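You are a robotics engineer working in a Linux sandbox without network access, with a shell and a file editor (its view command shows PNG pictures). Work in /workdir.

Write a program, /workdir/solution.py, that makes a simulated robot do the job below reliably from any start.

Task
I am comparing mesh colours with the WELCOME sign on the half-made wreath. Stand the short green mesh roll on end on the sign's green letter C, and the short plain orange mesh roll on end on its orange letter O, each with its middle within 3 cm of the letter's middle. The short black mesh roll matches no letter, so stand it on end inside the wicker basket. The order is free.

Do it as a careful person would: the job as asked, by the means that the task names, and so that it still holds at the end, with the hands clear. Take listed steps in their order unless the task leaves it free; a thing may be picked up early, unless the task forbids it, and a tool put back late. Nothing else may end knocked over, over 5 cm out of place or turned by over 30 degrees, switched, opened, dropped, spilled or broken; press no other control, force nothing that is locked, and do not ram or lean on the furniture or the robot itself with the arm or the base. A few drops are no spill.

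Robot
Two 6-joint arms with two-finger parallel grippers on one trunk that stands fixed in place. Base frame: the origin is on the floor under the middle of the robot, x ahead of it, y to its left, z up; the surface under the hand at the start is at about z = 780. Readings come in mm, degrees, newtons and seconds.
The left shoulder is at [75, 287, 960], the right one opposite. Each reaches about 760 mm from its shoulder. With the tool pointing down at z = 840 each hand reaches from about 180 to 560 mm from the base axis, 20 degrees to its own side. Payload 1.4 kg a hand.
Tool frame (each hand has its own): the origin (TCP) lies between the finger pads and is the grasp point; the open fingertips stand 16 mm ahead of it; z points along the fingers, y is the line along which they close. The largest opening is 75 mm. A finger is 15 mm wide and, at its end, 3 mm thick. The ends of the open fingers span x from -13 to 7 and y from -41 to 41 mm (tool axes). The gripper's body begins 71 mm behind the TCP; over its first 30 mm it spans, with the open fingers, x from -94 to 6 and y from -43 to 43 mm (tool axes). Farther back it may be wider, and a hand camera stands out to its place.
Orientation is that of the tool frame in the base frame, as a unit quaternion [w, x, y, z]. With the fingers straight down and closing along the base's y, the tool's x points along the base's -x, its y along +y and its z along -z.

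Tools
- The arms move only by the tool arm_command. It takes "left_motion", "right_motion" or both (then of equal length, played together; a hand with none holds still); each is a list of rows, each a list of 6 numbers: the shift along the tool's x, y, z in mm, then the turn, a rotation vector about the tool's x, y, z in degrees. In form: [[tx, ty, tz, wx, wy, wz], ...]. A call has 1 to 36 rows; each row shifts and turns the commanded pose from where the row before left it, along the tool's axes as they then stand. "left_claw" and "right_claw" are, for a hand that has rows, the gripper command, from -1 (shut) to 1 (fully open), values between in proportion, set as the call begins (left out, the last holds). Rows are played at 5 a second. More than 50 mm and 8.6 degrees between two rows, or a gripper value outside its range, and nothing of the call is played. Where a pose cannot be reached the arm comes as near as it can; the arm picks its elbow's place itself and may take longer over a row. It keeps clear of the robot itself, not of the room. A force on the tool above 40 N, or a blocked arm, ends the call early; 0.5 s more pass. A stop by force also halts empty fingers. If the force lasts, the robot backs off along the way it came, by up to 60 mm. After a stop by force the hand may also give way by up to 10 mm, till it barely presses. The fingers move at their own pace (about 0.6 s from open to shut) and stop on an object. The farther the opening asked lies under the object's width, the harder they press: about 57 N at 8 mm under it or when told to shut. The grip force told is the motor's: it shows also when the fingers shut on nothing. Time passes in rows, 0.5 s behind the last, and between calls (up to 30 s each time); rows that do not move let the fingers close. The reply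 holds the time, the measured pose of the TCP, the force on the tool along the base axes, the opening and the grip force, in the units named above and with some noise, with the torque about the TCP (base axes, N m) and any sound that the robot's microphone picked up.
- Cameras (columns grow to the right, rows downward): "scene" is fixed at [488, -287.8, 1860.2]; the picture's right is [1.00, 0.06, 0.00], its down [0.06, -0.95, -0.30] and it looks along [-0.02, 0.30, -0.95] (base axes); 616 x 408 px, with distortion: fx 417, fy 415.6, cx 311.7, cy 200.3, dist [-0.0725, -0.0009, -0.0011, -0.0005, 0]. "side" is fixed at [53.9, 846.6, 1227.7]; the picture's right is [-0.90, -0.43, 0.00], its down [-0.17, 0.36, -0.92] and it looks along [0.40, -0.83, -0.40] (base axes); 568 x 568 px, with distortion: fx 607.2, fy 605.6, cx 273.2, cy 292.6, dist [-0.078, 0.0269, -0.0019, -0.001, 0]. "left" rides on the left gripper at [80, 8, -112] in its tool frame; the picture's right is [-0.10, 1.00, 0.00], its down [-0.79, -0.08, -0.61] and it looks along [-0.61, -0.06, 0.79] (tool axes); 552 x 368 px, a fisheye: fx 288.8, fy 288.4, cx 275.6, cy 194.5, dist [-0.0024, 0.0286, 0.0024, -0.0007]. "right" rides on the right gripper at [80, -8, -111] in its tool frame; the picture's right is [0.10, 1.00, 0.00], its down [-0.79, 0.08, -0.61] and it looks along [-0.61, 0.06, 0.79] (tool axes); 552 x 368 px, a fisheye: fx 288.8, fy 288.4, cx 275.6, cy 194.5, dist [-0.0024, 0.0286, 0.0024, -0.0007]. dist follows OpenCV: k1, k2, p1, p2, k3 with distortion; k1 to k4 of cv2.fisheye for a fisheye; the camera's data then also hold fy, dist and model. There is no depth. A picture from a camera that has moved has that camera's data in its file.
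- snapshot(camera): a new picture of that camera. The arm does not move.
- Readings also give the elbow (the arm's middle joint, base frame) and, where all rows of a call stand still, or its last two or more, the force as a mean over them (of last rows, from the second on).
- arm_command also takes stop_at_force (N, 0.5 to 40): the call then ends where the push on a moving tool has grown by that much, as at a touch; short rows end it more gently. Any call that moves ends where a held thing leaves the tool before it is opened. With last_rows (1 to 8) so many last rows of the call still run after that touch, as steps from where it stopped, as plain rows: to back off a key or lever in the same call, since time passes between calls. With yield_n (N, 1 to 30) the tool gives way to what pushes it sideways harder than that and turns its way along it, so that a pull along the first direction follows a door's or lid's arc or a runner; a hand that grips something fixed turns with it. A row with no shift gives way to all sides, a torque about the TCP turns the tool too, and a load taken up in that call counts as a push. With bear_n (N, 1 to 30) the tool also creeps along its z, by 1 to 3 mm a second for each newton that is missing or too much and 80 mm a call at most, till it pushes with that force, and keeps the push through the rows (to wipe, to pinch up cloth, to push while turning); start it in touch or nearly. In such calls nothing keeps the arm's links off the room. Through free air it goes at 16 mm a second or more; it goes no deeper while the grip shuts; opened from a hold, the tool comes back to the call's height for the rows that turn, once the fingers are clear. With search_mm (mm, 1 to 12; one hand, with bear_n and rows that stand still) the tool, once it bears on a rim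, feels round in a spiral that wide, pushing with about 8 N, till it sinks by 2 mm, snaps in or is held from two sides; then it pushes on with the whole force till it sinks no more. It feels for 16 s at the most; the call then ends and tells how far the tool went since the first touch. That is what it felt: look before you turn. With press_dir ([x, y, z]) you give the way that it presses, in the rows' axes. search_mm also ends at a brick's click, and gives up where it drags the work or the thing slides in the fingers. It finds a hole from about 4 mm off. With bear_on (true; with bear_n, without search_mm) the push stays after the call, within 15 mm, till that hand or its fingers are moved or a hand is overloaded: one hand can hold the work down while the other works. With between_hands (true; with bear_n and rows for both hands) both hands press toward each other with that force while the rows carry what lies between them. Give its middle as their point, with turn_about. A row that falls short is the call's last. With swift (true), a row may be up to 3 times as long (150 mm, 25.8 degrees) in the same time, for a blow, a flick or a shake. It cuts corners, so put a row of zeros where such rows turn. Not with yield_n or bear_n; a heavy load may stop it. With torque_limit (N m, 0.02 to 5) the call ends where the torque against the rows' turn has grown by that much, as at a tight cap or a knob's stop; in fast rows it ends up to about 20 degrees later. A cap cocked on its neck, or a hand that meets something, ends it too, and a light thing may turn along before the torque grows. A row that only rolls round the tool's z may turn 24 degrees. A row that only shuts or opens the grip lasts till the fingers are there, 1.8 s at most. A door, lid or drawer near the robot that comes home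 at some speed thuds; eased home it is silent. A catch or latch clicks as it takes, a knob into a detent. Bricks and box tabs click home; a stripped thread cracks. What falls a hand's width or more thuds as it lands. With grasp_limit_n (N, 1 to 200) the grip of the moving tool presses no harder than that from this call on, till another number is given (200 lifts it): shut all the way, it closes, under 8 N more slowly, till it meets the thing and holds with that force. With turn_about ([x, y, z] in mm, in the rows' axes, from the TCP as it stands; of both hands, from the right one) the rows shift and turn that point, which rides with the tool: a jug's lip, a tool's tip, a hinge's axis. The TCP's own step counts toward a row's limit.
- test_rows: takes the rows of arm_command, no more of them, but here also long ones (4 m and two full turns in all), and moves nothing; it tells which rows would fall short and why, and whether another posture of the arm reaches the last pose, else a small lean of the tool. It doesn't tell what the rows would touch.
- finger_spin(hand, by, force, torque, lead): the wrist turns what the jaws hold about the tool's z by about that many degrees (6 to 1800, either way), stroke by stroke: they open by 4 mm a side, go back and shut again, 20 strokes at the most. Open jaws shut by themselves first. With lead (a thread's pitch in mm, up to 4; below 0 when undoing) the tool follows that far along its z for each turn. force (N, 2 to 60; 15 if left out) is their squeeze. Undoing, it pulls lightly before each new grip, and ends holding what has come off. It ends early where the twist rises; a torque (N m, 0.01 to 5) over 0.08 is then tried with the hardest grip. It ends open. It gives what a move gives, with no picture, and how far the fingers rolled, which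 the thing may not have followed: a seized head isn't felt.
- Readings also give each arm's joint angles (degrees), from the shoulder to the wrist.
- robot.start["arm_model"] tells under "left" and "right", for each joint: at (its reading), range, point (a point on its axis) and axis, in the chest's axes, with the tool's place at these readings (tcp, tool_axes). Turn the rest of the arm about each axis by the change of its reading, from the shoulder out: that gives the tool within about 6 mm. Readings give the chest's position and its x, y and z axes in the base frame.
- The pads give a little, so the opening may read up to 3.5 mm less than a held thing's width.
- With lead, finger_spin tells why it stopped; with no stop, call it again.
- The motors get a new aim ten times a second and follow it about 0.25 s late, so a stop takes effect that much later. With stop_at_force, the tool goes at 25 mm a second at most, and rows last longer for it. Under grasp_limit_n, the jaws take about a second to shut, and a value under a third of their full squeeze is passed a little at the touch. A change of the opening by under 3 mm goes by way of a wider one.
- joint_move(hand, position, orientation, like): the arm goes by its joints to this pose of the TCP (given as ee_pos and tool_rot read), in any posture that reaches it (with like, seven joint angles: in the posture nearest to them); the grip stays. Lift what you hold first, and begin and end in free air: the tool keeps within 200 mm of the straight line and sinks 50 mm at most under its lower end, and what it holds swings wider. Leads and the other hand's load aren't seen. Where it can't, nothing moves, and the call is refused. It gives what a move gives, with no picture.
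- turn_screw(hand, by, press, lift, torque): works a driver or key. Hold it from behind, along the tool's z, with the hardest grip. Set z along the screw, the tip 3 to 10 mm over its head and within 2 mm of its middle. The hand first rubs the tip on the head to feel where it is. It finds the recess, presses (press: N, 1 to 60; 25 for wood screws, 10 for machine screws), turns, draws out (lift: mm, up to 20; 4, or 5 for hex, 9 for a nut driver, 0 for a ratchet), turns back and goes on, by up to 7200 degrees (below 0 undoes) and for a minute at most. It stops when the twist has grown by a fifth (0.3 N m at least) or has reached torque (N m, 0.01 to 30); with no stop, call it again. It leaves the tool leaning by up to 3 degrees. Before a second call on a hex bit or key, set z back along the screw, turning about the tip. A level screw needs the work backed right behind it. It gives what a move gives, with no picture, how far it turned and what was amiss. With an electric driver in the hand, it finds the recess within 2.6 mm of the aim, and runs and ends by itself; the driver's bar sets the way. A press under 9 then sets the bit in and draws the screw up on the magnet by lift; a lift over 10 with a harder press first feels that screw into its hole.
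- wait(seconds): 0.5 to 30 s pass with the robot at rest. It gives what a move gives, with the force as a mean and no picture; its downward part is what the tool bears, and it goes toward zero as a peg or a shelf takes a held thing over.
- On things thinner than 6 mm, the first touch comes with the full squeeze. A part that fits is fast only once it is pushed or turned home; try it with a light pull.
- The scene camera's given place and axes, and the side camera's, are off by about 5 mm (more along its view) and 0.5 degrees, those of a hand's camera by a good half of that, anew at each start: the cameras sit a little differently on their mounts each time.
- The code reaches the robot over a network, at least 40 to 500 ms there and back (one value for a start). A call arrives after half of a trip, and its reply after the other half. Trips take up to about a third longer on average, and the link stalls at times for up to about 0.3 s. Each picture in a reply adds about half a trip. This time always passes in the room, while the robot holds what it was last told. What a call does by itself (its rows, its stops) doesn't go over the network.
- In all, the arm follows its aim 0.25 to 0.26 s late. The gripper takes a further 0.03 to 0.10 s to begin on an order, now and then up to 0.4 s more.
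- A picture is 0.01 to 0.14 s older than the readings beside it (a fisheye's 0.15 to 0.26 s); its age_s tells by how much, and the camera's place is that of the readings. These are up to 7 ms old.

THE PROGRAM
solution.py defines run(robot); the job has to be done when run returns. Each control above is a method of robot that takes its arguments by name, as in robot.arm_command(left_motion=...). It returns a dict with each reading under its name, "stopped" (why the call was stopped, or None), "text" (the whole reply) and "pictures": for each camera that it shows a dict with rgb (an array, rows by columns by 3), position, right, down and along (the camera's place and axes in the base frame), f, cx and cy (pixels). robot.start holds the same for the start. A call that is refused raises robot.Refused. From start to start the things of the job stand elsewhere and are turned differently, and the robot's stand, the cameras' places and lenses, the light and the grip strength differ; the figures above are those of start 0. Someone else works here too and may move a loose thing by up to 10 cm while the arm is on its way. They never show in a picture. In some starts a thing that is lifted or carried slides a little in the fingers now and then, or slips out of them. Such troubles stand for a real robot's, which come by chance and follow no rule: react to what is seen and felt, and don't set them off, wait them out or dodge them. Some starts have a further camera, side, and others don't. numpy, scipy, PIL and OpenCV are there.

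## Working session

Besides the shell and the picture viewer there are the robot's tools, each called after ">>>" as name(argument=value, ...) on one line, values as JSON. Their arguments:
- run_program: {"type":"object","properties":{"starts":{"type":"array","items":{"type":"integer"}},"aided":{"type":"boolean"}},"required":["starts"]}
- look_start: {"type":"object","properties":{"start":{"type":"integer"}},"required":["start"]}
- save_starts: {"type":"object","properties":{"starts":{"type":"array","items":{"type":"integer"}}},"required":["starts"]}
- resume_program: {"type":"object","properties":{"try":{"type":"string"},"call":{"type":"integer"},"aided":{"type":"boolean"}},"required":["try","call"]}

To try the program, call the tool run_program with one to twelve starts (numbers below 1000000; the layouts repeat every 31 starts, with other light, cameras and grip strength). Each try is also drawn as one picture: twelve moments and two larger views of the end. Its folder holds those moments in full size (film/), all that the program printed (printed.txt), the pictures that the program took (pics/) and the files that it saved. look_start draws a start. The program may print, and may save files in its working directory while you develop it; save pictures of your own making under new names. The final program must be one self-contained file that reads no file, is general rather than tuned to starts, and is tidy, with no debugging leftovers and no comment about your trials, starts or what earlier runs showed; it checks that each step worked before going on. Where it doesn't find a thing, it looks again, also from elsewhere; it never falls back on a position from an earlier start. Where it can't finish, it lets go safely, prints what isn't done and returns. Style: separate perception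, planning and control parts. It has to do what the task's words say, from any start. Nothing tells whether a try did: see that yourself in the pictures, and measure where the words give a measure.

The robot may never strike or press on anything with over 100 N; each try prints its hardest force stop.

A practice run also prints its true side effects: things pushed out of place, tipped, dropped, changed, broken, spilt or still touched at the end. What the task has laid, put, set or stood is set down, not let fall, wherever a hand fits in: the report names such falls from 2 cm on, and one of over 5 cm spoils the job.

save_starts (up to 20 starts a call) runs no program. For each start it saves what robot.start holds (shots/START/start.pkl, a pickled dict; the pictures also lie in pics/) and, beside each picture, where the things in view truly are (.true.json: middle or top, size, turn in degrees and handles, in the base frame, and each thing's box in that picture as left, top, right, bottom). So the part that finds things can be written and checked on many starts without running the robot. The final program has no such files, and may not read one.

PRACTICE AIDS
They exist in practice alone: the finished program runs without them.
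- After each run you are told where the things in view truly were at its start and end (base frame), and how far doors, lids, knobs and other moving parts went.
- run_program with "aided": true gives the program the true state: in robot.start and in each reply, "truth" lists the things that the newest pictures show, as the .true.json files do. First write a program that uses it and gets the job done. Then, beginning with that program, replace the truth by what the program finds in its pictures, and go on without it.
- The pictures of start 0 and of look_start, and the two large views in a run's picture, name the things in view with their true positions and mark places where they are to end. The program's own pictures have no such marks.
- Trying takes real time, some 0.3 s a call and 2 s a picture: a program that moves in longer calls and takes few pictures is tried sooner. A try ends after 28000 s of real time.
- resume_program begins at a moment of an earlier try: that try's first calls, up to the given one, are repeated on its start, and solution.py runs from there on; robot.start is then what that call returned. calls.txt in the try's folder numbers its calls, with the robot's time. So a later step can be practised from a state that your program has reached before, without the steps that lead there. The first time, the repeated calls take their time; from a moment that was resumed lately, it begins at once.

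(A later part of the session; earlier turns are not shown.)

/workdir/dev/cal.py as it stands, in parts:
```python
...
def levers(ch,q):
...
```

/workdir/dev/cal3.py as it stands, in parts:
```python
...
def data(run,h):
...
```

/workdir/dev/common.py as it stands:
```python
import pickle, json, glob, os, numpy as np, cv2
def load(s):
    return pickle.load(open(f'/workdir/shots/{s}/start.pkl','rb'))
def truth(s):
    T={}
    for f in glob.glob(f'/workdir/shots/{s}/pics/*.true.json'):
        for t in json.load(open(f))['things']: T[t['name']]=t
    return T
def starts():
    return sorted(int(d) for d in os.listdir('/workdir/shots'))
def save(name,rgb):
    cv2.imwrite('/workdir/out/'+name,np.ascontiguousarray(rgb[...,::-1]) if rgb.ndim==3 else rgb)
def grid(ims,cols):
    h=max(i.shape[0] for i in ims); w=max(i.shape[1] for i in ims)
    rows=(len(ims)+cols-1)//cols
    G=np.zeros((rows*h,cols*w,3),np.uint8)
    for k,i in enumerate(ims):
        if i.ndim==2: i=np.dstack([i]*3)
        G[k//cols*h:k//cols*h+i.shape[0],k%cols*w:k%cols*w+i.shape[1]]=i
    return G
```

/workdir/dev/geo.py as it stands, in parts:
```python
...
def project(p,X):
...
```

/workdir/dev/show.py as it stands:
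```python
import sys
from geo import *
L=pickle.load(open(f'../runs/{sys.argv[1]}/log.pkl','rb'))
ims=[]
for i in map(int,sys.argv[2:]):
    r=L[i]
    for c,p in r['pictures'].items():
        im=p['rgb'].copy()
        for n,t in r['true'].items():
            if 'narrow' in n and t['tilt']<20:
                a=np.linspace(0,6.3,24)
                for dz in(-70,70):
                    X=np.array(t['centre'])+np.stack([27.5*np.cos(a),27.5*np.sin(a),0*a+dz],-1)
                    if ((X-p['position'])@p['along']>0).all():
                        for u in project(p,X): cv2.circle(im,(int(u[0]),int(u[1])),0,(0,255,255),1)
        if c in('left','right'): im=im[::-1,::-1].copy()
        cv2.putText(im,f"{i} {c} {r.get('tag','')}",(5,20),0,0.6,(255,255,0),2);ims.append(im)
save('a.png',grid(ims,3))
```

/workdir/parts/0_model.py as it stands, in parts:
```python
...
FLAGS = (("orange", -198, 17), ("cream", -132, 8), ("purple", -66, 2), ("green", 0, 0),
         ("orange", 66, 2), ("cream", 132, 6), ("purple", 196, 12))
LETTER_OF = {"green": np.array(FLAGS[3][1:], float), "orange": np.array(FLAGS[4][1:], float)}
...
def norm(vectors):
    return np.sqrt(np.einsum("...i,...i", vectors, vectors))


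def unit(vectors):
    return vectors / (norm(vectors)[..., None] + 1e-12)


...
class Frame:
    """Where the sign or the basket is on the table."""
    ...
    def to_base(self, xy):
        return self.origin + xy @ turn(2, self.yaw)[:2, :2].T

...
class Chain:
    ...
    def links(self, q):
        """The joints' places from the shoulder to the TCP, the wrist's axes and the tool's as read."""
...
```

>>> run_program(starts=[4,7], aided=true)

```text
start 4: the program ran to its end; ended at 79 s after 51 calls; force stops 1, the hardest at 40 N; side effects: narrow roll tipped; narrow roll on the floor; narrow roll was dropped, not set down; picture: runs/007_start4/film.png
truly, at the start (base frame, mm): narrow black mesh roll middle [441.0, 186.0, 850.0], turned 52.0 degrees; basket top [422.0, 364.0, 789.0], turned 7.0 degrees; narrow green mesh roll middle [413.0, 1.0, 850.0], turned 27.0 degrees; welcome sign middle [763.0, 72.0, 801.0], turned -84.0 degrees; narrow orange mesh roll middle [323.0, -183.0, 850.0], turned -93.0 degrees; sign face top [774.0, -49.0, 803.0], turned -85.0 degrees; curl basket middle [422.0, 364.0, 826.0], turned 7.0 degrees; narrow white mesh roll middle [324.0, -300.0, 850.0], turned -90.0 degrees
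truly, at the end (base frame, mm): narrow black mesh roll middle [-14.0, -720.0, 28.0], turned 71.0 degrees; basket top [422.0, 364.0, 789.0], turned 7.0 degrees; narrow green mesh roll middle [413.0, 1.0, 850.0], turned 27.0 degrees; welcome sign middle [763.0, 72.0, 801.0], turned -84.0 degrees; narrow orange mesh roll middle [323.0, -183.0, 850.0], turned -93.0 degrees; sign face top [775.0, -49.0, 803.0], turned -85.0 degrees; narrow white mesh roll middle [324.0, -300.0, 850.0], turned -90.0 degrees; curl basket middle [422.0, 364.0, 826.0], turned 7.0 degrees
TROUBLE the left arm stopped: stopped in row 1 (left hand): the force on the tool passed its limit at 40 N (the readings are from after the stop); the
cpu 0 s, 5 pictures

start 7: the program ran to its end; ended at 104 s after 65 calls; force stops 0; side effects: none; picture: runs/007_start7/film.png
truly, at the start (base frame, mm): narrow black mesh roll middle [458.0, 41.0, 850.0], turned -169.0 degrees; basket top [376.0, 377.0, 788.0], turned -66.0 degrees; narrow green mesh roll middle [359.0, -10.0, 850.0], turned -47.0 degrees; welcome sign middle [763.0, 22.0, 801.0], turned -84.0 degrees; narrow orange mesh roll middle [354.0, -225.0, 850.0], turned 91.0 degrees; sign face top [774.0, -99.0, 803.0], turned -85.0 degrees; curl basket middle [376.0, 377.0, 825.0], turned -66.0 degrees; narrow white mesh roll middle [385.0, -407.0, 850.0], turned -90.0 degrees
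truly, at the end (base frame, mm): narrow black mesh roll middle [456.0, 35.0, 850.0], turned -168.0 degrees; basket top [376.0, 377.0, 788.0], turned -66.0 degrees; narrow green mesh roll middle [359.0, -10.0, 850.0], turned -47.0 degrees; welcome sign middle [763.0, 22.0, 801.0], turned -84.0 degrees; narrow orange mesh roll middle [354.0, -225.0, 850.0], turned 91.0 degrees; sign face top [774.0, -99.0, 803.0], turned -85.0 degrees; narrow white mesh roll middle [385.0, -407.0, 850.0], turned -90.0 degrees; curl basket middle [376.0, 377.0, 825.0], turned -66.0 degrees

cpu 0 s, 5 pictures
```

```bash
cd /workdir/dev && cat > cal4.py <<'E'
from cal3 import *
for s,h,x in [(4,'left',[-0.7,-0.1,-0.3,4.4,2.3,0,0.9,0,35.3,18.1,-3.5,-6.9,-6.4,1.6]),(7,'left',[0,-0.2,0,-4,-0.5,-0.7,5.9,-1,37.3,-14.9,4.7,0.9,-14,-2.2])]:
    ch,q,X,tl,l=data(f'007_start{s}',h);x=np.array(x)
    G=levers(ch,q)
    qq=q+x[:6]+G*np.array([0,0,0,0.4,0.4,0]);sh=x[9:12]
    P,_,R=ch.links(qq)
    ax=R@unit(np.array([x[12]/57,x[13]/57,-1]))
    e=np.column_stack([X-(P[-1]+R@x[6:9]+sh),tl-np.degrees(np.arccos(ax[:,2]))])
    for a,b,r in zip(q,e,l): print(r['time_s'],r['aim'][1:4],a[1:4],b,r[h+'_contact_force'],r[h+'_gripper_width'])
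E
python3 cal4.py
```

```text
25.8 [ 34.1  80.  -12.1] [ 34.   80.2 -11.7] [ 1.1  3.2 -1.4  0.5] [-7.0, 3.6, -1.0] 54.3
27.4 [ 34.1  80.  -12.1] [ 34.   80.1 -11.7] [ 1.1  2.3 -1.6  0.4] [-5.5, 4.0, -2.4] 54.3
29.4 [40.2 70.  -8.2] [39.9 70.2 -7.6] [ 1.1  2.7 -2.4  0.5] [-7.7, 2.8, -2.5] 54.3
31.0 [40.2 70.  -8.2] [39.9 70.2 -7.6] [ 1.1  2.7 -2.5  0.5] [-6.6, 3.6, -0.8] 54.3
32.7 [46.1 60.  -4.1] [45.8 60.4 -3.7] [ 1.6  2.7 -3.   0.5] [-7.8, 3.3, -1.5] 54.3
34.4 [46.1 60.  -4.1] [45.8 60.4 -3.7] [ 1.5  2.7 -3.1  0.5] [-7.3, 3.8, -1.7] 54.3
35.2 [48.9 55.  -1.9] [48.8 54.9 -1.2] [ 0.9  3.1 -2.6  0.5] [-12.7, 6.1, -3.2] 54.3
36.9 [48.9 55.  -1.9] [48.8 54.9 -1.2] [ 0.9  3.2 -3.   0.5] [-7.6, 4.1, -2.0] 54.3
37.8 [ 51.7  50.    0.3] [ 51.5  50.3   0.7] [ 0.9  3.4 -3.6  0.5] [-12.6, 6.7, -3.5] 54.3
39.5 [ 51.7  50.    0.3] [ 51.5  50.2   0.7] [ 0.9  3.6 -4.   0.4] [-8.9, 3.7, -2.5] 54.3
40.3 [ 53.3  47.    1.7] [ 53.1  47.1   2.2] [-0.1  3.3 -3.2  0.4] [-10.6, 5.2, -2.8] 54.3
42.0 [ 53.3  47.    1.7] [ 53.1  47.    2.2] [-0.2  3.3 -3.4  0.3] [-8.7, 3.7, -2.2] 54.3
42.9 [ 54.9  44.    3.1] [ 54.5  44.7   3.3] [ 0.1  4.  -3.4  0.5] [-10.9, 5.5, -2.4] 54.3
44.5 [ 54.9  44.    3.1] [ 54.6  44.1   3.6] [-0.4  3.5 -4.3  0.3] [-8.9, 4.6, -2.4] 54.3
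45.4 [ 56.  42.   4.] [ 55.7  42.2   4.5] [-0.6  4.3 -3.7  0.4] [-10.7, 5.8, -3.1] 54.3
47.1 [ 56.  42.   4.] [ 55.7  42.2   4.5] [-0.6  3.3 -3.9  0.4] [-9.4, 4.2, -2.1] 54.3
48.0 [ 57.1  40.    4.9] [ 56.9  40.2   5.4] [-0.3  4.8 -4.4  0.5] [-15.5, 7.6, -4.6] 54.3
49.7 [ 57.1  40.    4.9] [ 56.9  40.    5.6] [-1.3  4.4 -4.5  0.5] [-9.1, 4.0, -2.5] 54.3
50.6 [ 58.1  38.    5.9] [ 57.9  38.1   6.4] [-1.4  4.5 -4.2  0.4] [-10.3, 4.8, -1.7] 54.3
52.2 [ 58.1  38.    5.9] [ 57.9  38.1   6.4] [-1.4  4.6 -4.4  0.4] [-9.7, 3.9, -2.2] 54.3
53.1 [ 59.2  36.    6.8] [ 59.3  35.6   7.6] [-2.4  4.6 -4.4  0.5] [-11.4, 6.3, -3.9] 54.3
54.8 [ 59.2  36.    6.8] [ 59.3  35.5   7.6] [-2.5  4.7 -4.7  0.4] [-10.2, 4.5, -3.1] 54.3
55.7 [ 60.2  34.    7.8] [ 60.   34.2   8.2] [-3.7  5.1 -5.2  0.4] [-12.8, 6.6, -3.4] 54.3
57.3 [ 60.2  34.    7.8] [ 60.   34.2   8.2] [-3.7  5.2 -5.5  0.4] [-11.6, 4.9, -3.1] 54.3
58.2 [ 61.2  32.    8.8] [ 60.8  32.6   9.2] [-4.1  5.5 -5.6  0.6] [-14.3, 7.4, -4.4] 54.3
59.9 [ 61.2  32.    8.8] [ 60.8  32.    9.5] [-5.6  5.9 -5.8  0.3] [-9.9, 4.2, -3.1] 54.3
60.8 [ 62.3  30.    9.7] [ 61.6  31.2   9.7] [-5.7  6.1 -6.   0.5] [-11.1, 5.8, -3.0] 54.3
62.5 [ 62.3  30.    9.7] [ 61.6  31.2   9.7] [-5.7  6.2 -6.2  0.5] [-10.7, 5.4, -2.2] 54.3
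63.3 [ 63.3  28.   10.7] [ 62.3  29.3  10.8] [ -8.3   7.7 -14.8  -0.6] [-15.5, 7.1, -4.1] 54.3
65.0 [ 63.3  28.   10.7] [ 62.9  27.8  11.1] [-9.6  8.4 -6.8  0.8] [-9.0, 4.6, -1.5] 54.3
65.9 [ 64.3  26.   11.7] [ 63.7  28.2  11.8] [-10.6   8.6 -10.8  -0.3] [-19.1, 9.4, -6.0] 54.3
67.5 [ 64.3  26.   11.7] [ 63.7  28.6  12. ] [-10.7   8.3  -8.    0.3] [-23.7, 11.5, -6.4] 54.3
26.9 [ 34.1  80.  -12.1] [ 33.8  80.6 -11.5] [-0.3 -1.7 -2.2  0.2] [-6.2, 1.8, -1.2] 54.3
28.5 [ 34.1  80.  -12.1] [ 33.8  80.6 -11.5] [-0.4 -1.8 -1.4  0.2] [-5.9, 2.3, -2.1] 54.3
30.4 [40.2 70.  -8.2] [40.2 70.  -7.4] [-0.  -1.2 -2.5  0.1] [-12.0, 5.0, -3.0] 54.3
32.1 [40.2 70.  -8.2] [40.2 69.9 -7.4] [ 0.7 -1.8 -2.2 -0. ] [-6.7, 1.8, -1.2] 54.3
33.9 [46.1 60.  -4.1] [45.9 60.2 -3.4] [ 0.2 -0.7 -2.8 -0. ] [-7.9, 3.0, -2.2] 54.3
35.5 [46.1 60.  -4.1] [45.9 60.2 -3.4] [ 0.1 -0.7 -2.9 -0. ] [-7.0, 3.7, -2.3] 54.3
36.4 [48.9 55.  -1.9] [48.9 54.8 -0.9] [-0.3 -0.5 -3.1  0.1] [-8.5, 3.7, -2.2] 54.3
38.1 [48.9 55.  -1.9] [48.9 54.8 -0.9] [ 0.6 -0.5 -3.3  0.1] [-5.8, 2.9, -1.9] 54.3
39.0 [ 51.7  50.    0.3] [ 51.5  50.1   1.2] [-0.1 -0.5 -2.9  0.1] [-14.0, 6.6, -3.8] 54.3
40.7 [ 51.7  50.    0.3] [ 51.5  50.1   1.2] [-0.  -0.2 -3.3  0.1] [-8.1, 3.3, -1.6] 54.3
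41.6 [ 53.3  47.    1.7] [ 53.1  47.3   2.4] [-0.2 -0.6 -3.2  0.1] [-6.4, 3.8, -2.4] 54.3
43.3 [ 53.3  47.    1.7] [ 53.1  47.3   2.4] [-0.2 -0.6 -3.3  0.1] [-5.4, 2.5, -1.3] 54.3
44.2 [ 54.9  44.    3.1] [ 54.7  44.3   3.8] [-0.6 -1.3 -3.6  0.1] [-7.1, 3.5, -1.9] 54.3
45.9 [ 54.9  44.    3.1] [ 54.7  44.3   3.8] [-0.7 -1.4 -3.8  0.1] [-6.4, 3.3, -0.8] 54.3
46.8 [ 56.  42.   4.] [ 55.9  42.2   4.8] [-1.3 -1.2 -2.8  0.2] [-14.8, 8.2, -3.4] 54.3
48.4 [ 56.  42.   4.] [ 55.9  42.1   4.8] [-1.4 -1.3 -3.3  0.1] [-6.5, 3.3, -2.4] 54.3
49.3 [ 57.1  40.    4.9] [ 56.9  40.2   5.6] [-1.1 -0.4 -3.4 -0. ] [-8.8, 4.3, -2.0] 54.3
51.0 [ 57.1  40.    4.9] [ 56.9  40.2   5.6] [-1.1 -0.4 -3.6 -0. ] [-6.9, 3.1, -0.8] 54.3
51.9 [ 58.1  38.    5.9] [ 57.6  38.9   6.3] [-1.4 -0.6 -3.7  0.1] [-6.2, 3.6, -1.1] 54.3
53.6 [ 58.1  38.    5.9] [ 57.6  38.9   6.3] [-1.5 -0.6 -3.8  0.1] [-5.8, 2.5, -0.9] 54.3
54.5 [ 59.2  36.    6.8] [ 58.8  36.8   7.3] [-1.6 -0.5 -3.5  0.2] [-5.6, 2.7, -2.5] 54.3
56.2 [ 59.2  36.    6.8] [ 58.8  36.8   7.3] [-1.6 -0.5 -3.6  0.2] [-4.5, 2.1, -1.2] 54.3
57.3 [ 60.2  34.    7.8] [ 60.2  34.    8.8] [-2.7 -0.5 -3.2  0.3] [-15.2, 6.3, -3.7] 54.3
59.0 [ 60.2  34.    7.8] [ 60.1  33.9   8.8] [-2.4  0.3 -4.   0.1] [-6.5, 2.7, -1.7] 54.3
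59.9 [ 61.2  32.    8.8] [ 61.4  31.4   9.9] [-2.5 -0.4 -3.7 -0. ] [0.1, 0.2, 1.7] 54.3
61.6 [ 61.2  32.    8.8] [ 61.3  31.5   9.9] [-2.2 -0.1 -4.8 -0. ] [-0.3, -0.8, -0.4] 54.3
62.5 [ 62.3  30.    9.7] [ 61.9  30.5  10.5] [-2.2  0.5 -4.   0.2] [-11.3, 6.0, -2.2] 54.3
64.2 [ 62.3  30.    9.7] [ 61.8  30.4  10.5] [-2.7  0.2 -4.7 -0. ] [-2.8, 0.8, 0.4] 54.3
65.1 [ 63.3  28.   10.7] [ 62.1  30.   10.7] [-2.9  0.7 -4.3  0.1] [-2.5, 1.0, -0.4] 54.3
66.8 [ 63.3  28.   10.7] [ 62.1  30.   10.7] [-2.9  0.7 -4.3  0.1] [-2.8, 1.7, -0.2] 54.3
67.6 [ 64.3  26.   11.7] [ 64.2  26.5  12.7] [-3.8  0.3  1.6  0.7] [-3.3, 1.6, -0.3] 54.3
69.5 [ 64.3  26.   11.7] [ 64.2  26.1  12.7] [-3.8  1.5 -5.  -0.7] [5.2, -1.2, 1.2] 54.3
70.6 [ 62.3  30.    9.7] [ 60.7  33.4   8.5] [ -6.    1.5 -15.9  -1.1] [-13.0, 5.5, -2.8] 54.3
72.3 [ 62.3  30.    9.7] [ 60.7  32.4   8.6] [-3.4  0.6 -4.9 -0. ] [-9.2, 4.3, -2.5] 54.3
73.2 [ 60.2  34.    7.8] [ 59.6  35.3   7.1] [-1.7  0.8 -4.6 -0.7] [-6.2, 2.1, -2.5] 54.3
74.9 [ 60.2  34.    7.8] [ 59.4  35.5   7. ] [-1.5  0.9 -4.6 -0.8] [-3.8, 2.2, -2.0] 54.3
75.9 [ 58.1  38.    5.9] [ 57.8  39.8   5.1] [-0.6 -0.4 -5.  -0. ] [10.2, -4.6, 0.5] 54.3
77.6 [ 58.1  38.    5.9] [ 57.8  39.8   5.1] [-0.6 -0.2 -4.6 -0. ] [1.3, -0.4, -1.5] 54.3
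78.4 [ 56.  42.   4.] [ 56.1  42.9   4. ] [ 0.4 -0.8 -4.2 -0.7] [7.3, -3.1, 0.0] 54.3
80.1 [ 56.  42.   4.] [ 56.2  42.8   4.1] [ 0.3 -0.7 -4.1 -0.6] [3.7, -1.7, -0.6] 54.3
81.0 [ 53.3  47.    1.7] [ 53.6  47.5   2. ] [ 0.1 -0.3 -4.2 -0.6] [8.9, -4.4, 0.7] 54.3
82.7 [ 53.3  47.    1.7] [ 53.6  47.5   2. ] [ 0.1 -0.3 -3.9 -0.6] [6.5, -2.8, -0.1] 54.3
84.4 [48.9 55.  -1.9] [49.3 55.3 -1.4] [ 1.2 -1.  -3.4 -0.5] [7.2, -3.6, 0.7] 54.3
86.1 [48.9 55.  -1.9] [49.3 55.3 -1.4] [ 0.2 -1.1 -3.4 -0.5] [6.2, -2.9, -0.1] 54.3
88.0 [40.2 70.  -8.2] [40.3 70.5 -7.7] [ 0.8 -1.4 -3.2 -0.6] [5.8, -3.1, 0.4] 54.3
89.7 [40.2 70.  -8.2] [40.3 70.5 -7.7] [ 0.9 -1.4 -3.1 -0.6] [5.8, -2.5, 0.4] 54.3
```

View /workdir/runs/007_start4/film.png

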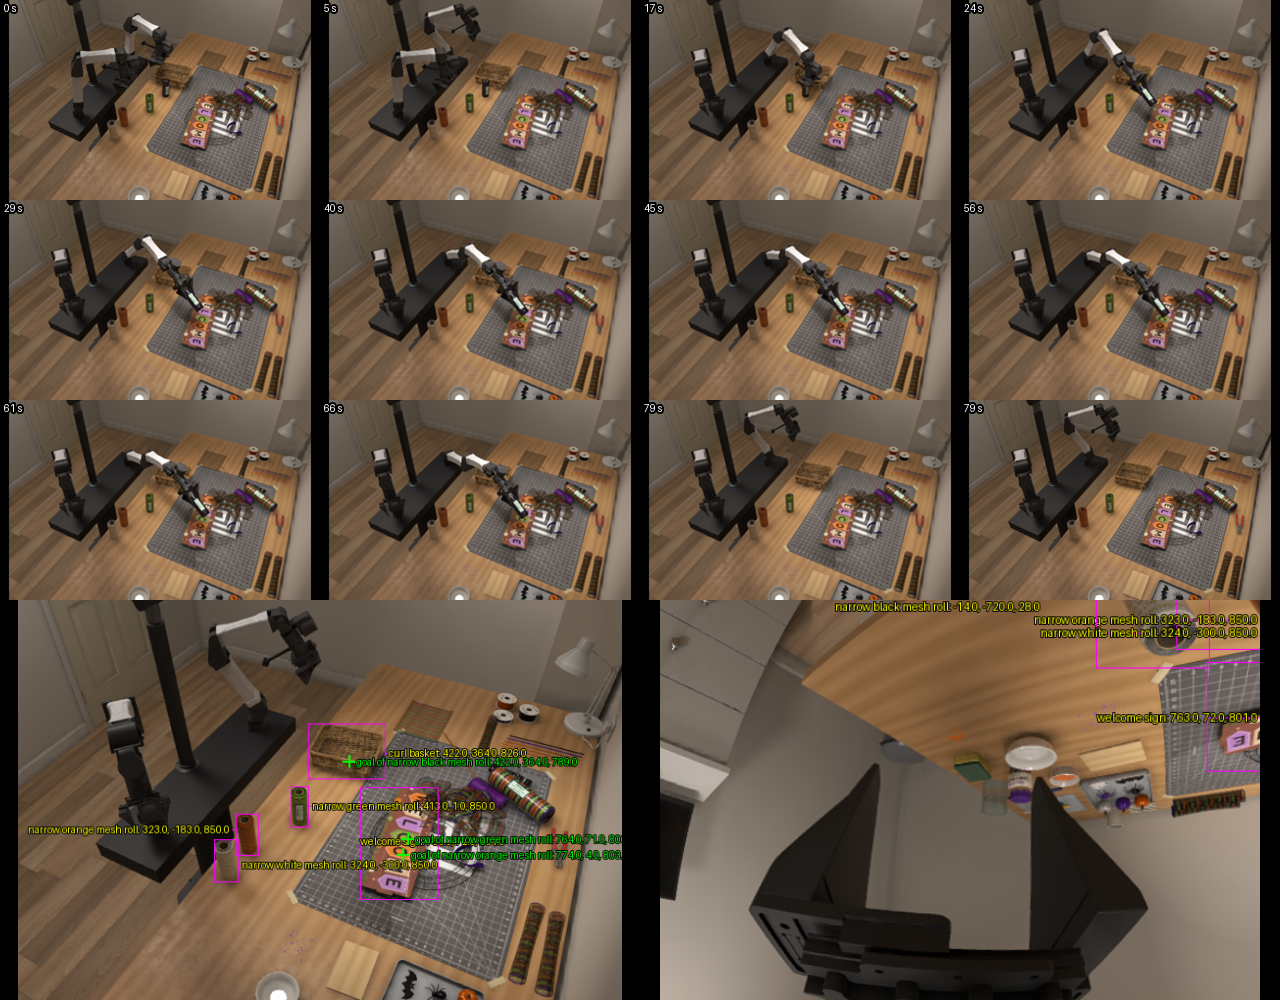

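```bash
cd /workdir/dev && python3 - <<'E'
from common import *
exec(open('../parts/0_model.py').read())
np.set_printoptions(precision=0,suppress=True,linewidth=200,sign=' ')
out=[]
for s in starts():
    T=truth(s);sg=Frame(np.array(T['welcome sign']['centre'][:2]),T['welcome sign']['yaw'])
    d=[[norm(sg.to_base(LETTER_OF[c])-[60,y]) for y in (300,-300)] for c in LETTER_OF]
    out.append((np.min(d,1).max(),s,sg.origin,sg.yaw,np.array(d).ravel()))
for o in sorted(out,key=lambda o:-o[0]): print(round(o[0]),*o[1:])
E
cat plan_test.py
```

```text
775 29 [ 813.  222.] -84.0 [ 757.  916.  775.  888.]
770 2 [ 763.   72.] -84.0 [ 739.  795.  770.  775.]
770 4 [ 763.   72.] -84.0 [ 739.  795.  770.  775.]
770 12 [ 763.   72.] -84.0 [ 739.  795.  770.  775.]
770 33 [ 763.   72.] -84.0 [ 739.  795.  770.  775.]
770 35 [ 763.   72.] -84.0 [ 739.  795.  770.  775.]
764 1 [ 813. -178.] -84.0 [ 892.  763.  936.  764.]
764 10 [ 813. -178.] -84.0 [ 892.  763.  936.  764.]
764 16 [ 813. -178.] -84.0 [ 892.  763.  936.  764.]
764 21 [ 813. -178.] -84.0 [ 892.  763.  936.  764.]
764 22 [ 813. -178.] -84.0 [ 892.  763.  936.  764.]
764 32 [ 813. -178.] -84.0 [ 892.  763.  936.  764.]
760 9 [ 802. -135.] -129.0 [ 860.  760.  855.  711.]
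757 7 [ 763.   22.] -84.0 [ 756.  773.  790.  757.]
757 13 [ 763.   22.] -84.0 [ 756.  773.  790.  757.]
757 14 [ 763.   22.] -84.0 [ 756.  773.  790.  757.]
757 25 [ 763.   22.] -84.0 [ 756.  773.  790.  757.]
757 27 [ 763.   22.] -84.0 [ 756.  773.  790.  757.]
757 38 [ 763.   22.] -84.0 [ 756.  773.  790.  757.]
754 0 [763. -28.] -84.0 [ 776.  754.  813.  741.]
754 6 [763. -28.] -84.0 [ 776.  754.  813.  741.]
754 8 [763. -28.] -84.0 [ 776.  754.  813.  741.]
754 15 [763. -28.] -84.0 [ 776.  754.  813.  741.]
754 18 [763. -28.] -84.0 [ 776.  754.  813.  741.]
754 31 [763. -28.] -84.0 [ 776.  754.  813.  741.]
754 37 [763. -28.] -84.0 [ 776.  754.  813.  741.]
754 39 [763. -28.] -84.0 [ 776.  754.  813.  741.]
738 11 [ 763.  172.] -84.0 [ 715.  847.  738.  820.]
737 17 [763. -78.] -84.0 [ 798.  737.  839.  729.]
724 20 [ 763. -128.] -84.0 [ 823.  724.  866.  720.]
724 28 [ 763. -128.] -84.0 [ 823.  724.  866.  720.]
718 24 [ 763. -328.] -84.0 [ 943.  704.  994.  718.]
712 19 [ 763. -228.] -84.0 [ 879.  707.  927.  712.]
710 5 [ 713.   22.] -84.0 [ 710.  728.  746.  710.]
710 23 [ 713.   22.] -84.0 [ 710.  728.  746.  710.]
710 36 [ 713.   22.] -84.0 [ 710.  728.  746.  710.]
690 26 [713. -78.] -84.0 [ 755.  690.  797.  680.]
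672 30 [ 732. -276.] -129.0 [ 885.  672.  891.  633.]
672 3 [ 732. -277.] -129.0 [ 886.  672.  892.  633.]
import sys,time
from common import *
exec(open('../parts/0_model.py').read()+open('../parts/2_planning.py').read())
np.set_printoptions(precision=0,suppress=True,linewidth=200)
PARK=np.array([35,-30,105,75,0,0.])
def world_of(s):
    T=truth(s)
    w=World(Frame(np.array(T['welcome sign']['centre'][:2]),T['welcome sign']['yaw']),Frame(np.array(T['basket']['top'][:2]),T['basket']['yaw']))
    for c in ['green','orange','black','white']:
        t=T.get(f'narrow {c} mesh roll')
        if t: w.rolls[c]=Roll(np.array(t['centre']),UP)
    return w
if __name__=='__main__':
  ch={h:Chain(h) for h in HANDS}
  park={h:PARK*[ch[h].side,1,1,1,1,1] for h in HANDS}
  for s in range(31):
    w=world_of(s);o=f'{s:2d} ';t0=time.time()
    for k in range(6):
        todo=[c for c in ERRANDS if not is_done(w,c)]
        if not todo: break
        P=[]
        for c in todo:
            sp={h:Space(ch[h],w.without(c),ch[g].balls(park[g],75)) for h,g in (HANDS,HANDS[::-1])}
            p=plan_transfer(w,sp,c)
            if p: P.append((p,sp))
        if not P: o+=' NONE';break
        p,sp=min(P,key=lambda p:p[0].cost);S=sp[p.hand]
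        q,m,cl=S.rate(np.array([p.pick,p.place]))
        way,_=S.route(S.above(p.pick,32),S.above(p.place,carry_height(w,p.spot)),nominal_grip(p.pitch))
        w.rolls[p.colour]=p.spot
        e=w.sign.to_own(p.spot.centre)-LETTER_OF[p.colour] if p.colour!='black' else w.basket.to_own(p.spot.centre)
        o+=f'| {p.colour[0]}{p.hand[0]} p{p.pitch} c{p.cost:.0f} y{q[0,4]:.0f} cl{cl} e{e} w{S.rate(way,nominal_grip(p.pitch))[2].min():.0f} z{way[:,2].max():.0f}'
    print(o,'%.0fs'%(time.time()-t0),flush=True)
```

```bash
cd /workdir/dev && python3 - <<'E'
from geo import *
ims=[]
for s in starts()[:36:2]:
    st=load(s);T=truth(s);p=st['pictures']['scene']
    for c in ['green','orange','black','white']:
        t=T.get(f'narrow {c} mesh roll')
        u=project(p,t['centre']) if t else np.array([-99,-99])
        im=cv2.getRectSubPix(p['rgb'],(64,64),(float(u[0]),float(u[1])))
        im=cv2.resize(im,None,fx=2,fy=2,interpolation=cv2.INTER_CUBIC);im=(255*(im/255.)**0.7).astype(np.uint8)
        cv2.putText(im,str(s),(2,12),0,0.4,(255,255,0),1);ims.append(im)
save('a.png',grid(ims,12))
E
python3 show.py 005_start9 13 18 29 38 40 46 54 63 71 81 59 86; cp ../out/a.png ../out/b.png; python3 - <<'E'
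from geo import *
ims=[]
for s in starts()[:36:2]:
    st=load(s);T=truth(s);p=st['pictures']['scene']
    for c in ['green','orange','black','white']:
        t=T.get(f'narrow {c} mesh roll')
        u=project(p,t['centre']) if t else np.array([-99,-99])
        im=cv2.getRectSubPix(p['rgb'],(64,64),(float(u[0]),float(u[1])))
        im=cv2.resize(im,None,fx=2,fy=2,interpolation=cv2.INTER_CUBIC);im=(255*(im/255.)**0.7).astype(np.uint8)
        cv2.putText(im,str(s),(2,12),0,0.4,(255,255,0),1);ims.append(im)
save('a.png',grid(ims,12))
E
```

```text
(no output)
```

View /workdir/out/a.png

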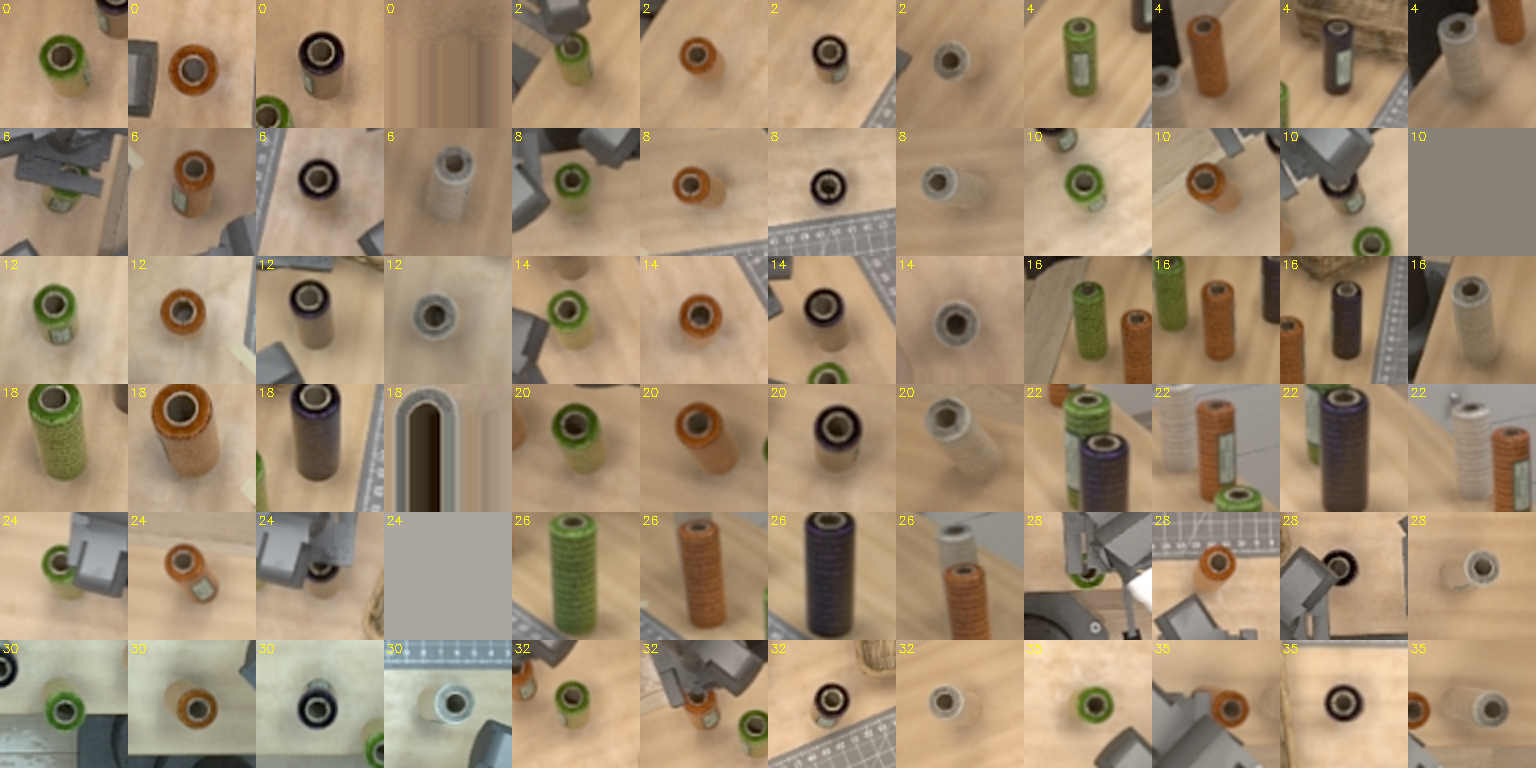

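View /workdir/out/b.png

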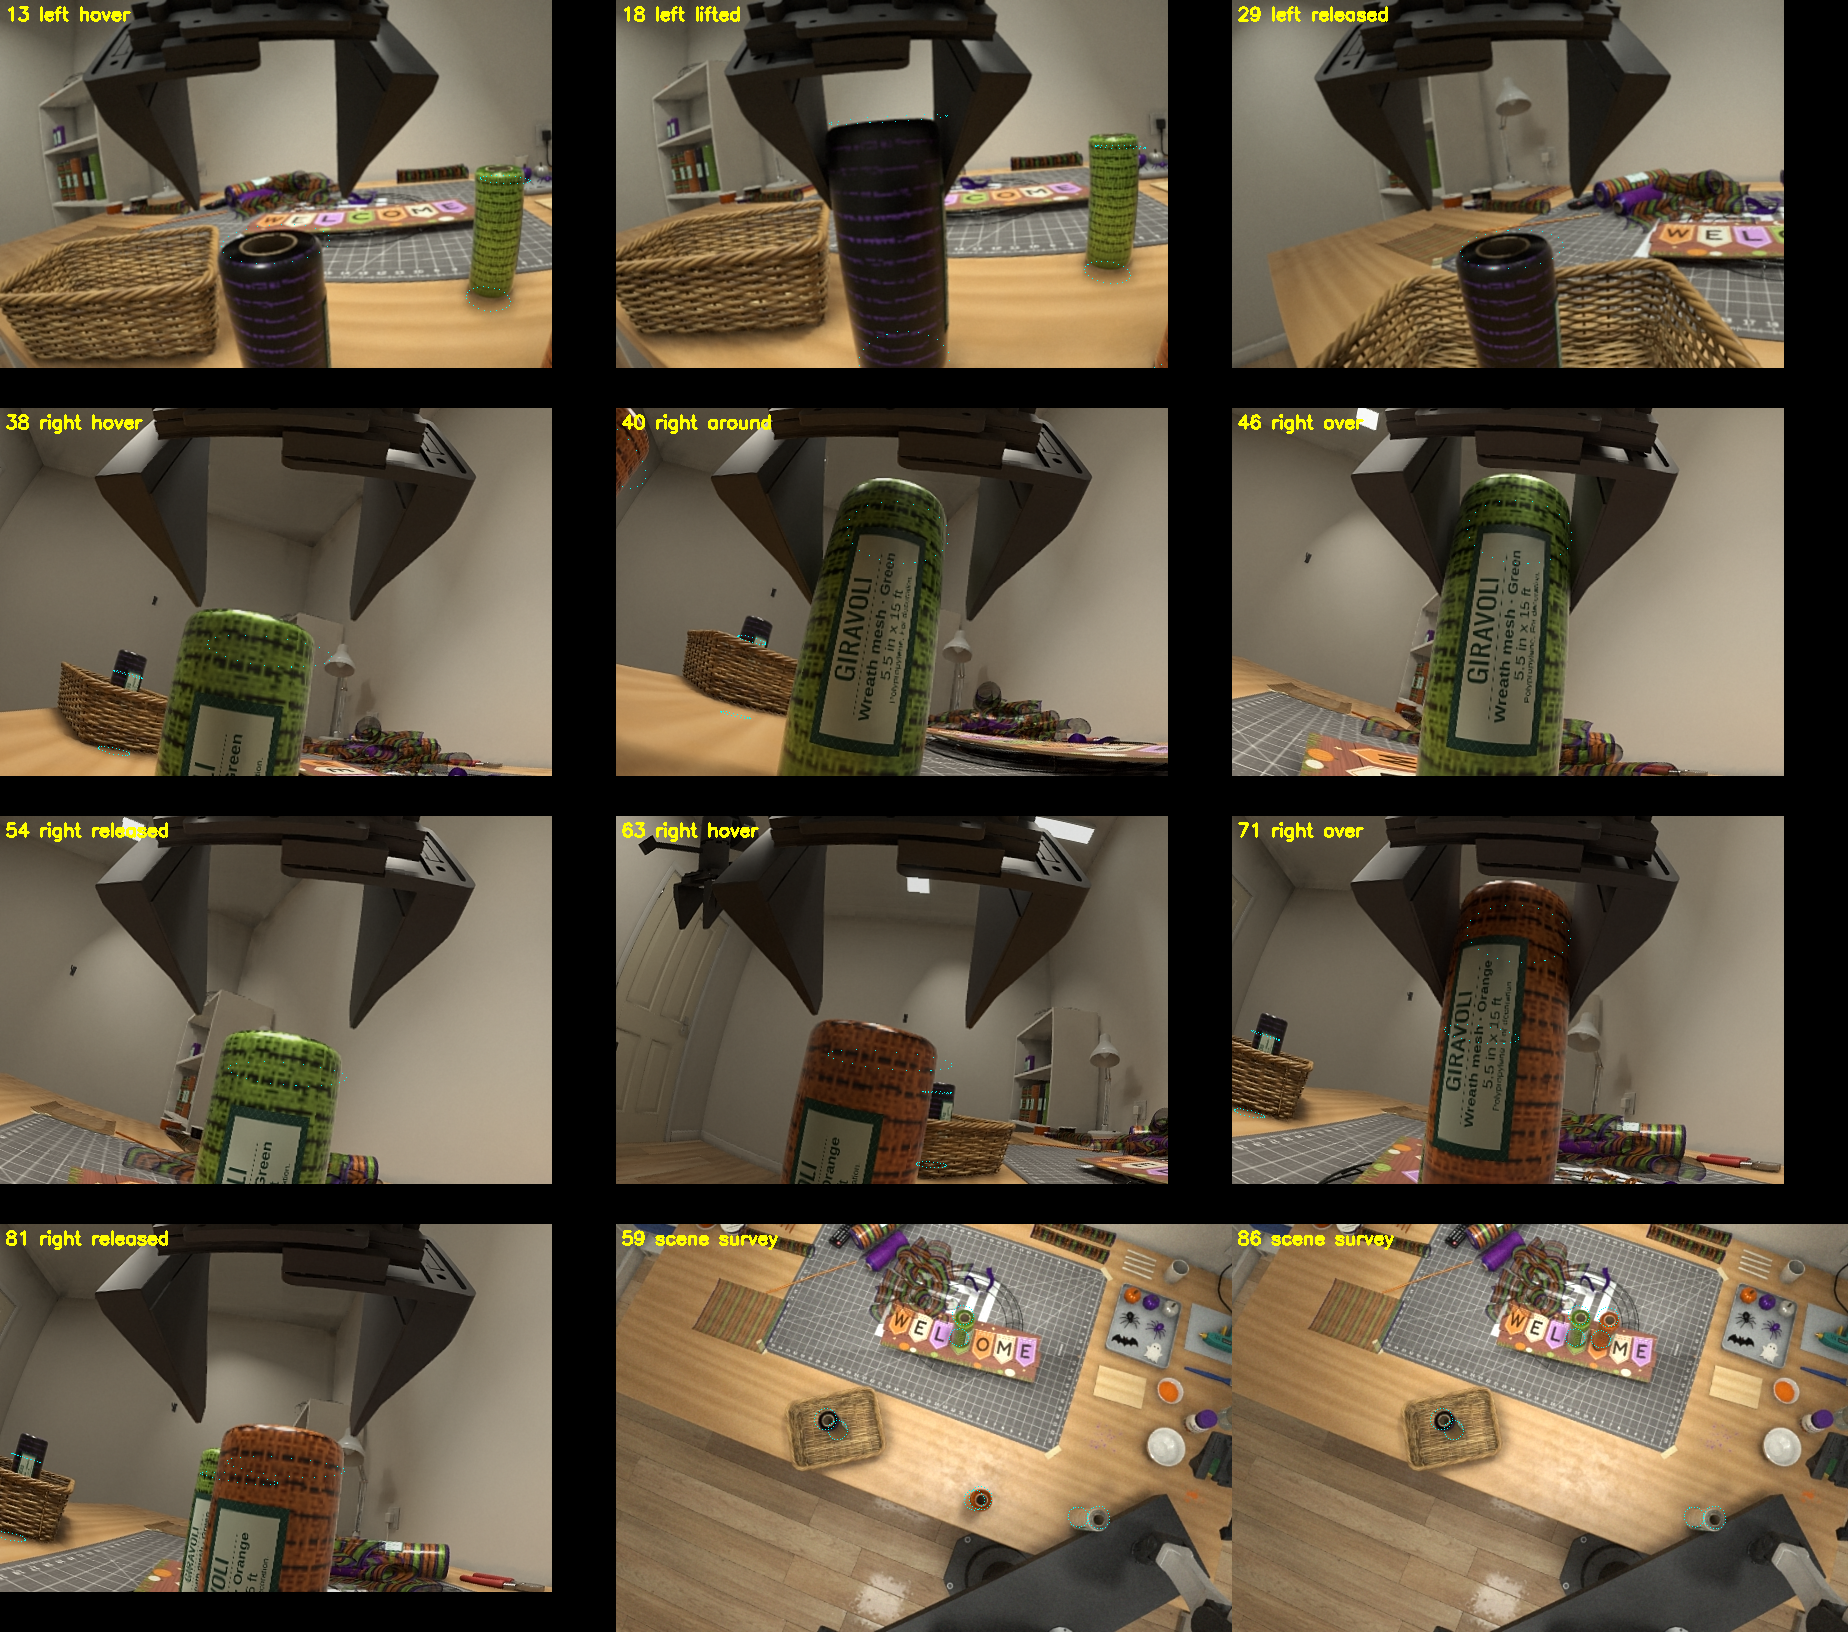

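```bash
cd /workdir/dev && cat > signavg.py <<'E'
from geo import *
exec(open('../parts/0_model.py').read())
ims=[];acc=0
def cut(p,sg,z=804):
    A,B=np.meshgrid(np.arange(-270,271.),np.arange(110,-111.,-1))
    xy=sg.to_base(np.stack([A,B],-1));uv=project(p,np.dstack([xy,np.full(A.shape,z)])).astype(np.float32)
    return cv2.remap(p['rgb'],uv[...,0],uv[...,1],cv2.INTER_CUBIC)
C=[]
for s in starts():
    T=truth(s);p=load(s)['pictures']['scene']
    if p['along'][2]>-0.85: continue
    C.append(cut(p,Frame(np.array(T['welcome sign']['centre'][:2]),T['welcome sign']['yaw'])))
ref=C[0].astype(np.float32)
mask=np.zeros(ref.shape[:2],np.uint8);mask[35:186,35:506]=1
for it in range(3):
    W=[]
    for c in C:
        g=lambda x:np.float32(x).mean(2)
        r=cv2.matchTemplate(g(c),g(ref)[40:180,35:505],cv2.TM_CCOEFF_NORMED);y,x=np.unravel_index(r.argmax(),r.shape)
        w=np.float32([[1,0,x-35],[0,1,y-40]])
        cc,w=cv2.findTransformECC(g(ref),g(c),w,cv2.MOTION_AFFINE,(3,50,1e-5),mask,5);W.append(w)
    M=np.vstack([np.mean(W,0),[0,0,1]]);W=[w@np.linalg.inv(M) for w in W]
    A=[cv2.warpAffine(c,w,c.shape[1::-1],flags=cv2.INTER_CUBIC|cv2.WARP_INVERSE_MAP) for c,w in zip(C,W)]
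    ref=np.mean(A,0).astype(np.float32)
print(len(C),np.std([w@[270,110,1] for w in W],0),np.std(W,0).round(4).tolist())
np.save('signavg.npy',ref)
im=cv2.resize(ref.astype(np.uint8),None,fx=3,fy=3,interpolation=cv2.INTER_CUBIC)
for t in range(-250,251,50): cv2.line(im,((t+270)*3+1,0),((t+270)*3+1,999),(0,255,255),1);cv2.putText(im,str(t),((t+270)*3+3,14),0,0.5,(255,255,0),1)
for t in range(-100,101,50): cv2.line(im,(0,(110-t)*3+1),(1999,(110-t)*3+1),(0,255,255),1);cv2.putText(im,str(t),(2,(110-t)*3-2),0,0.5,(255,255,0),1)
save('a.png',im)
v=ref.max(2)
n,lab,st,ce=cv2.connectedComponentsWithStats(np.uint8(v<0.68*cv2.morphologyEx(v,cv2.MORPH_CLOSE,np.ones((21,21)))))
for s_,c in sorted(zip(st.tolist(),ce.tolist())):
    if 200<s_[4]<2000 and abs(c[1]-105)<30: print('box mid',s_[0]+(s_[2]-1)/2-270,110-s_[1]-(s_[3]-1)/2,'size',s_[2:],'centroid',round(c[0]-270,1),round(110-c[1],1))
for n,x,y in FLAGS: print(n,ref[110-y+28,x+270].round())
print(ref[170,200],ref[170,330])
E
python3 signavg.py
```

```text
34 [6.3 5.9] [[0.004, 0.0074, 6.4993], [0.0062, 0.0079, 7.1519]]
box mid -190.5 17.0 size [40, 43, 727] centroid -191.1 17.1
box mid -160.0 10.5 size [11, 58, 259] centroid -159.4 9.7
box mid -127.5 8.5 size [30, 46, 720] centroid -130.4 8.9
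box mid -63.5 3.5 size [28, 46, 460] centroid -69.6 -2.6
box mid 1.5 1.5 size [34, 46, 594] centroid -0.7 1.9
box mid 65.0 2.5 size [35, 44, 626] centroid 65.0 2.6
box mid 129.5 6.5 size [40, 44, 768] centroid 129.5 8.8
box mid 193.5 14.0 size [28, 45, 565] centroid 190.7 14.5
box mid 245.0 0.0 size [51, 221, 855] centroid 265.8 13.1
orange [231. 143.  75.]
cream [231. 215. 186.]
purple [206. 157. 210.]
green [181. 193. 112.]
orange [239. 170. 112.]
cream [236. 221. 196.]
purple [204. 160. 205.]
[179.1 173.8 115.6] [217.8 159.7 116.6]
```

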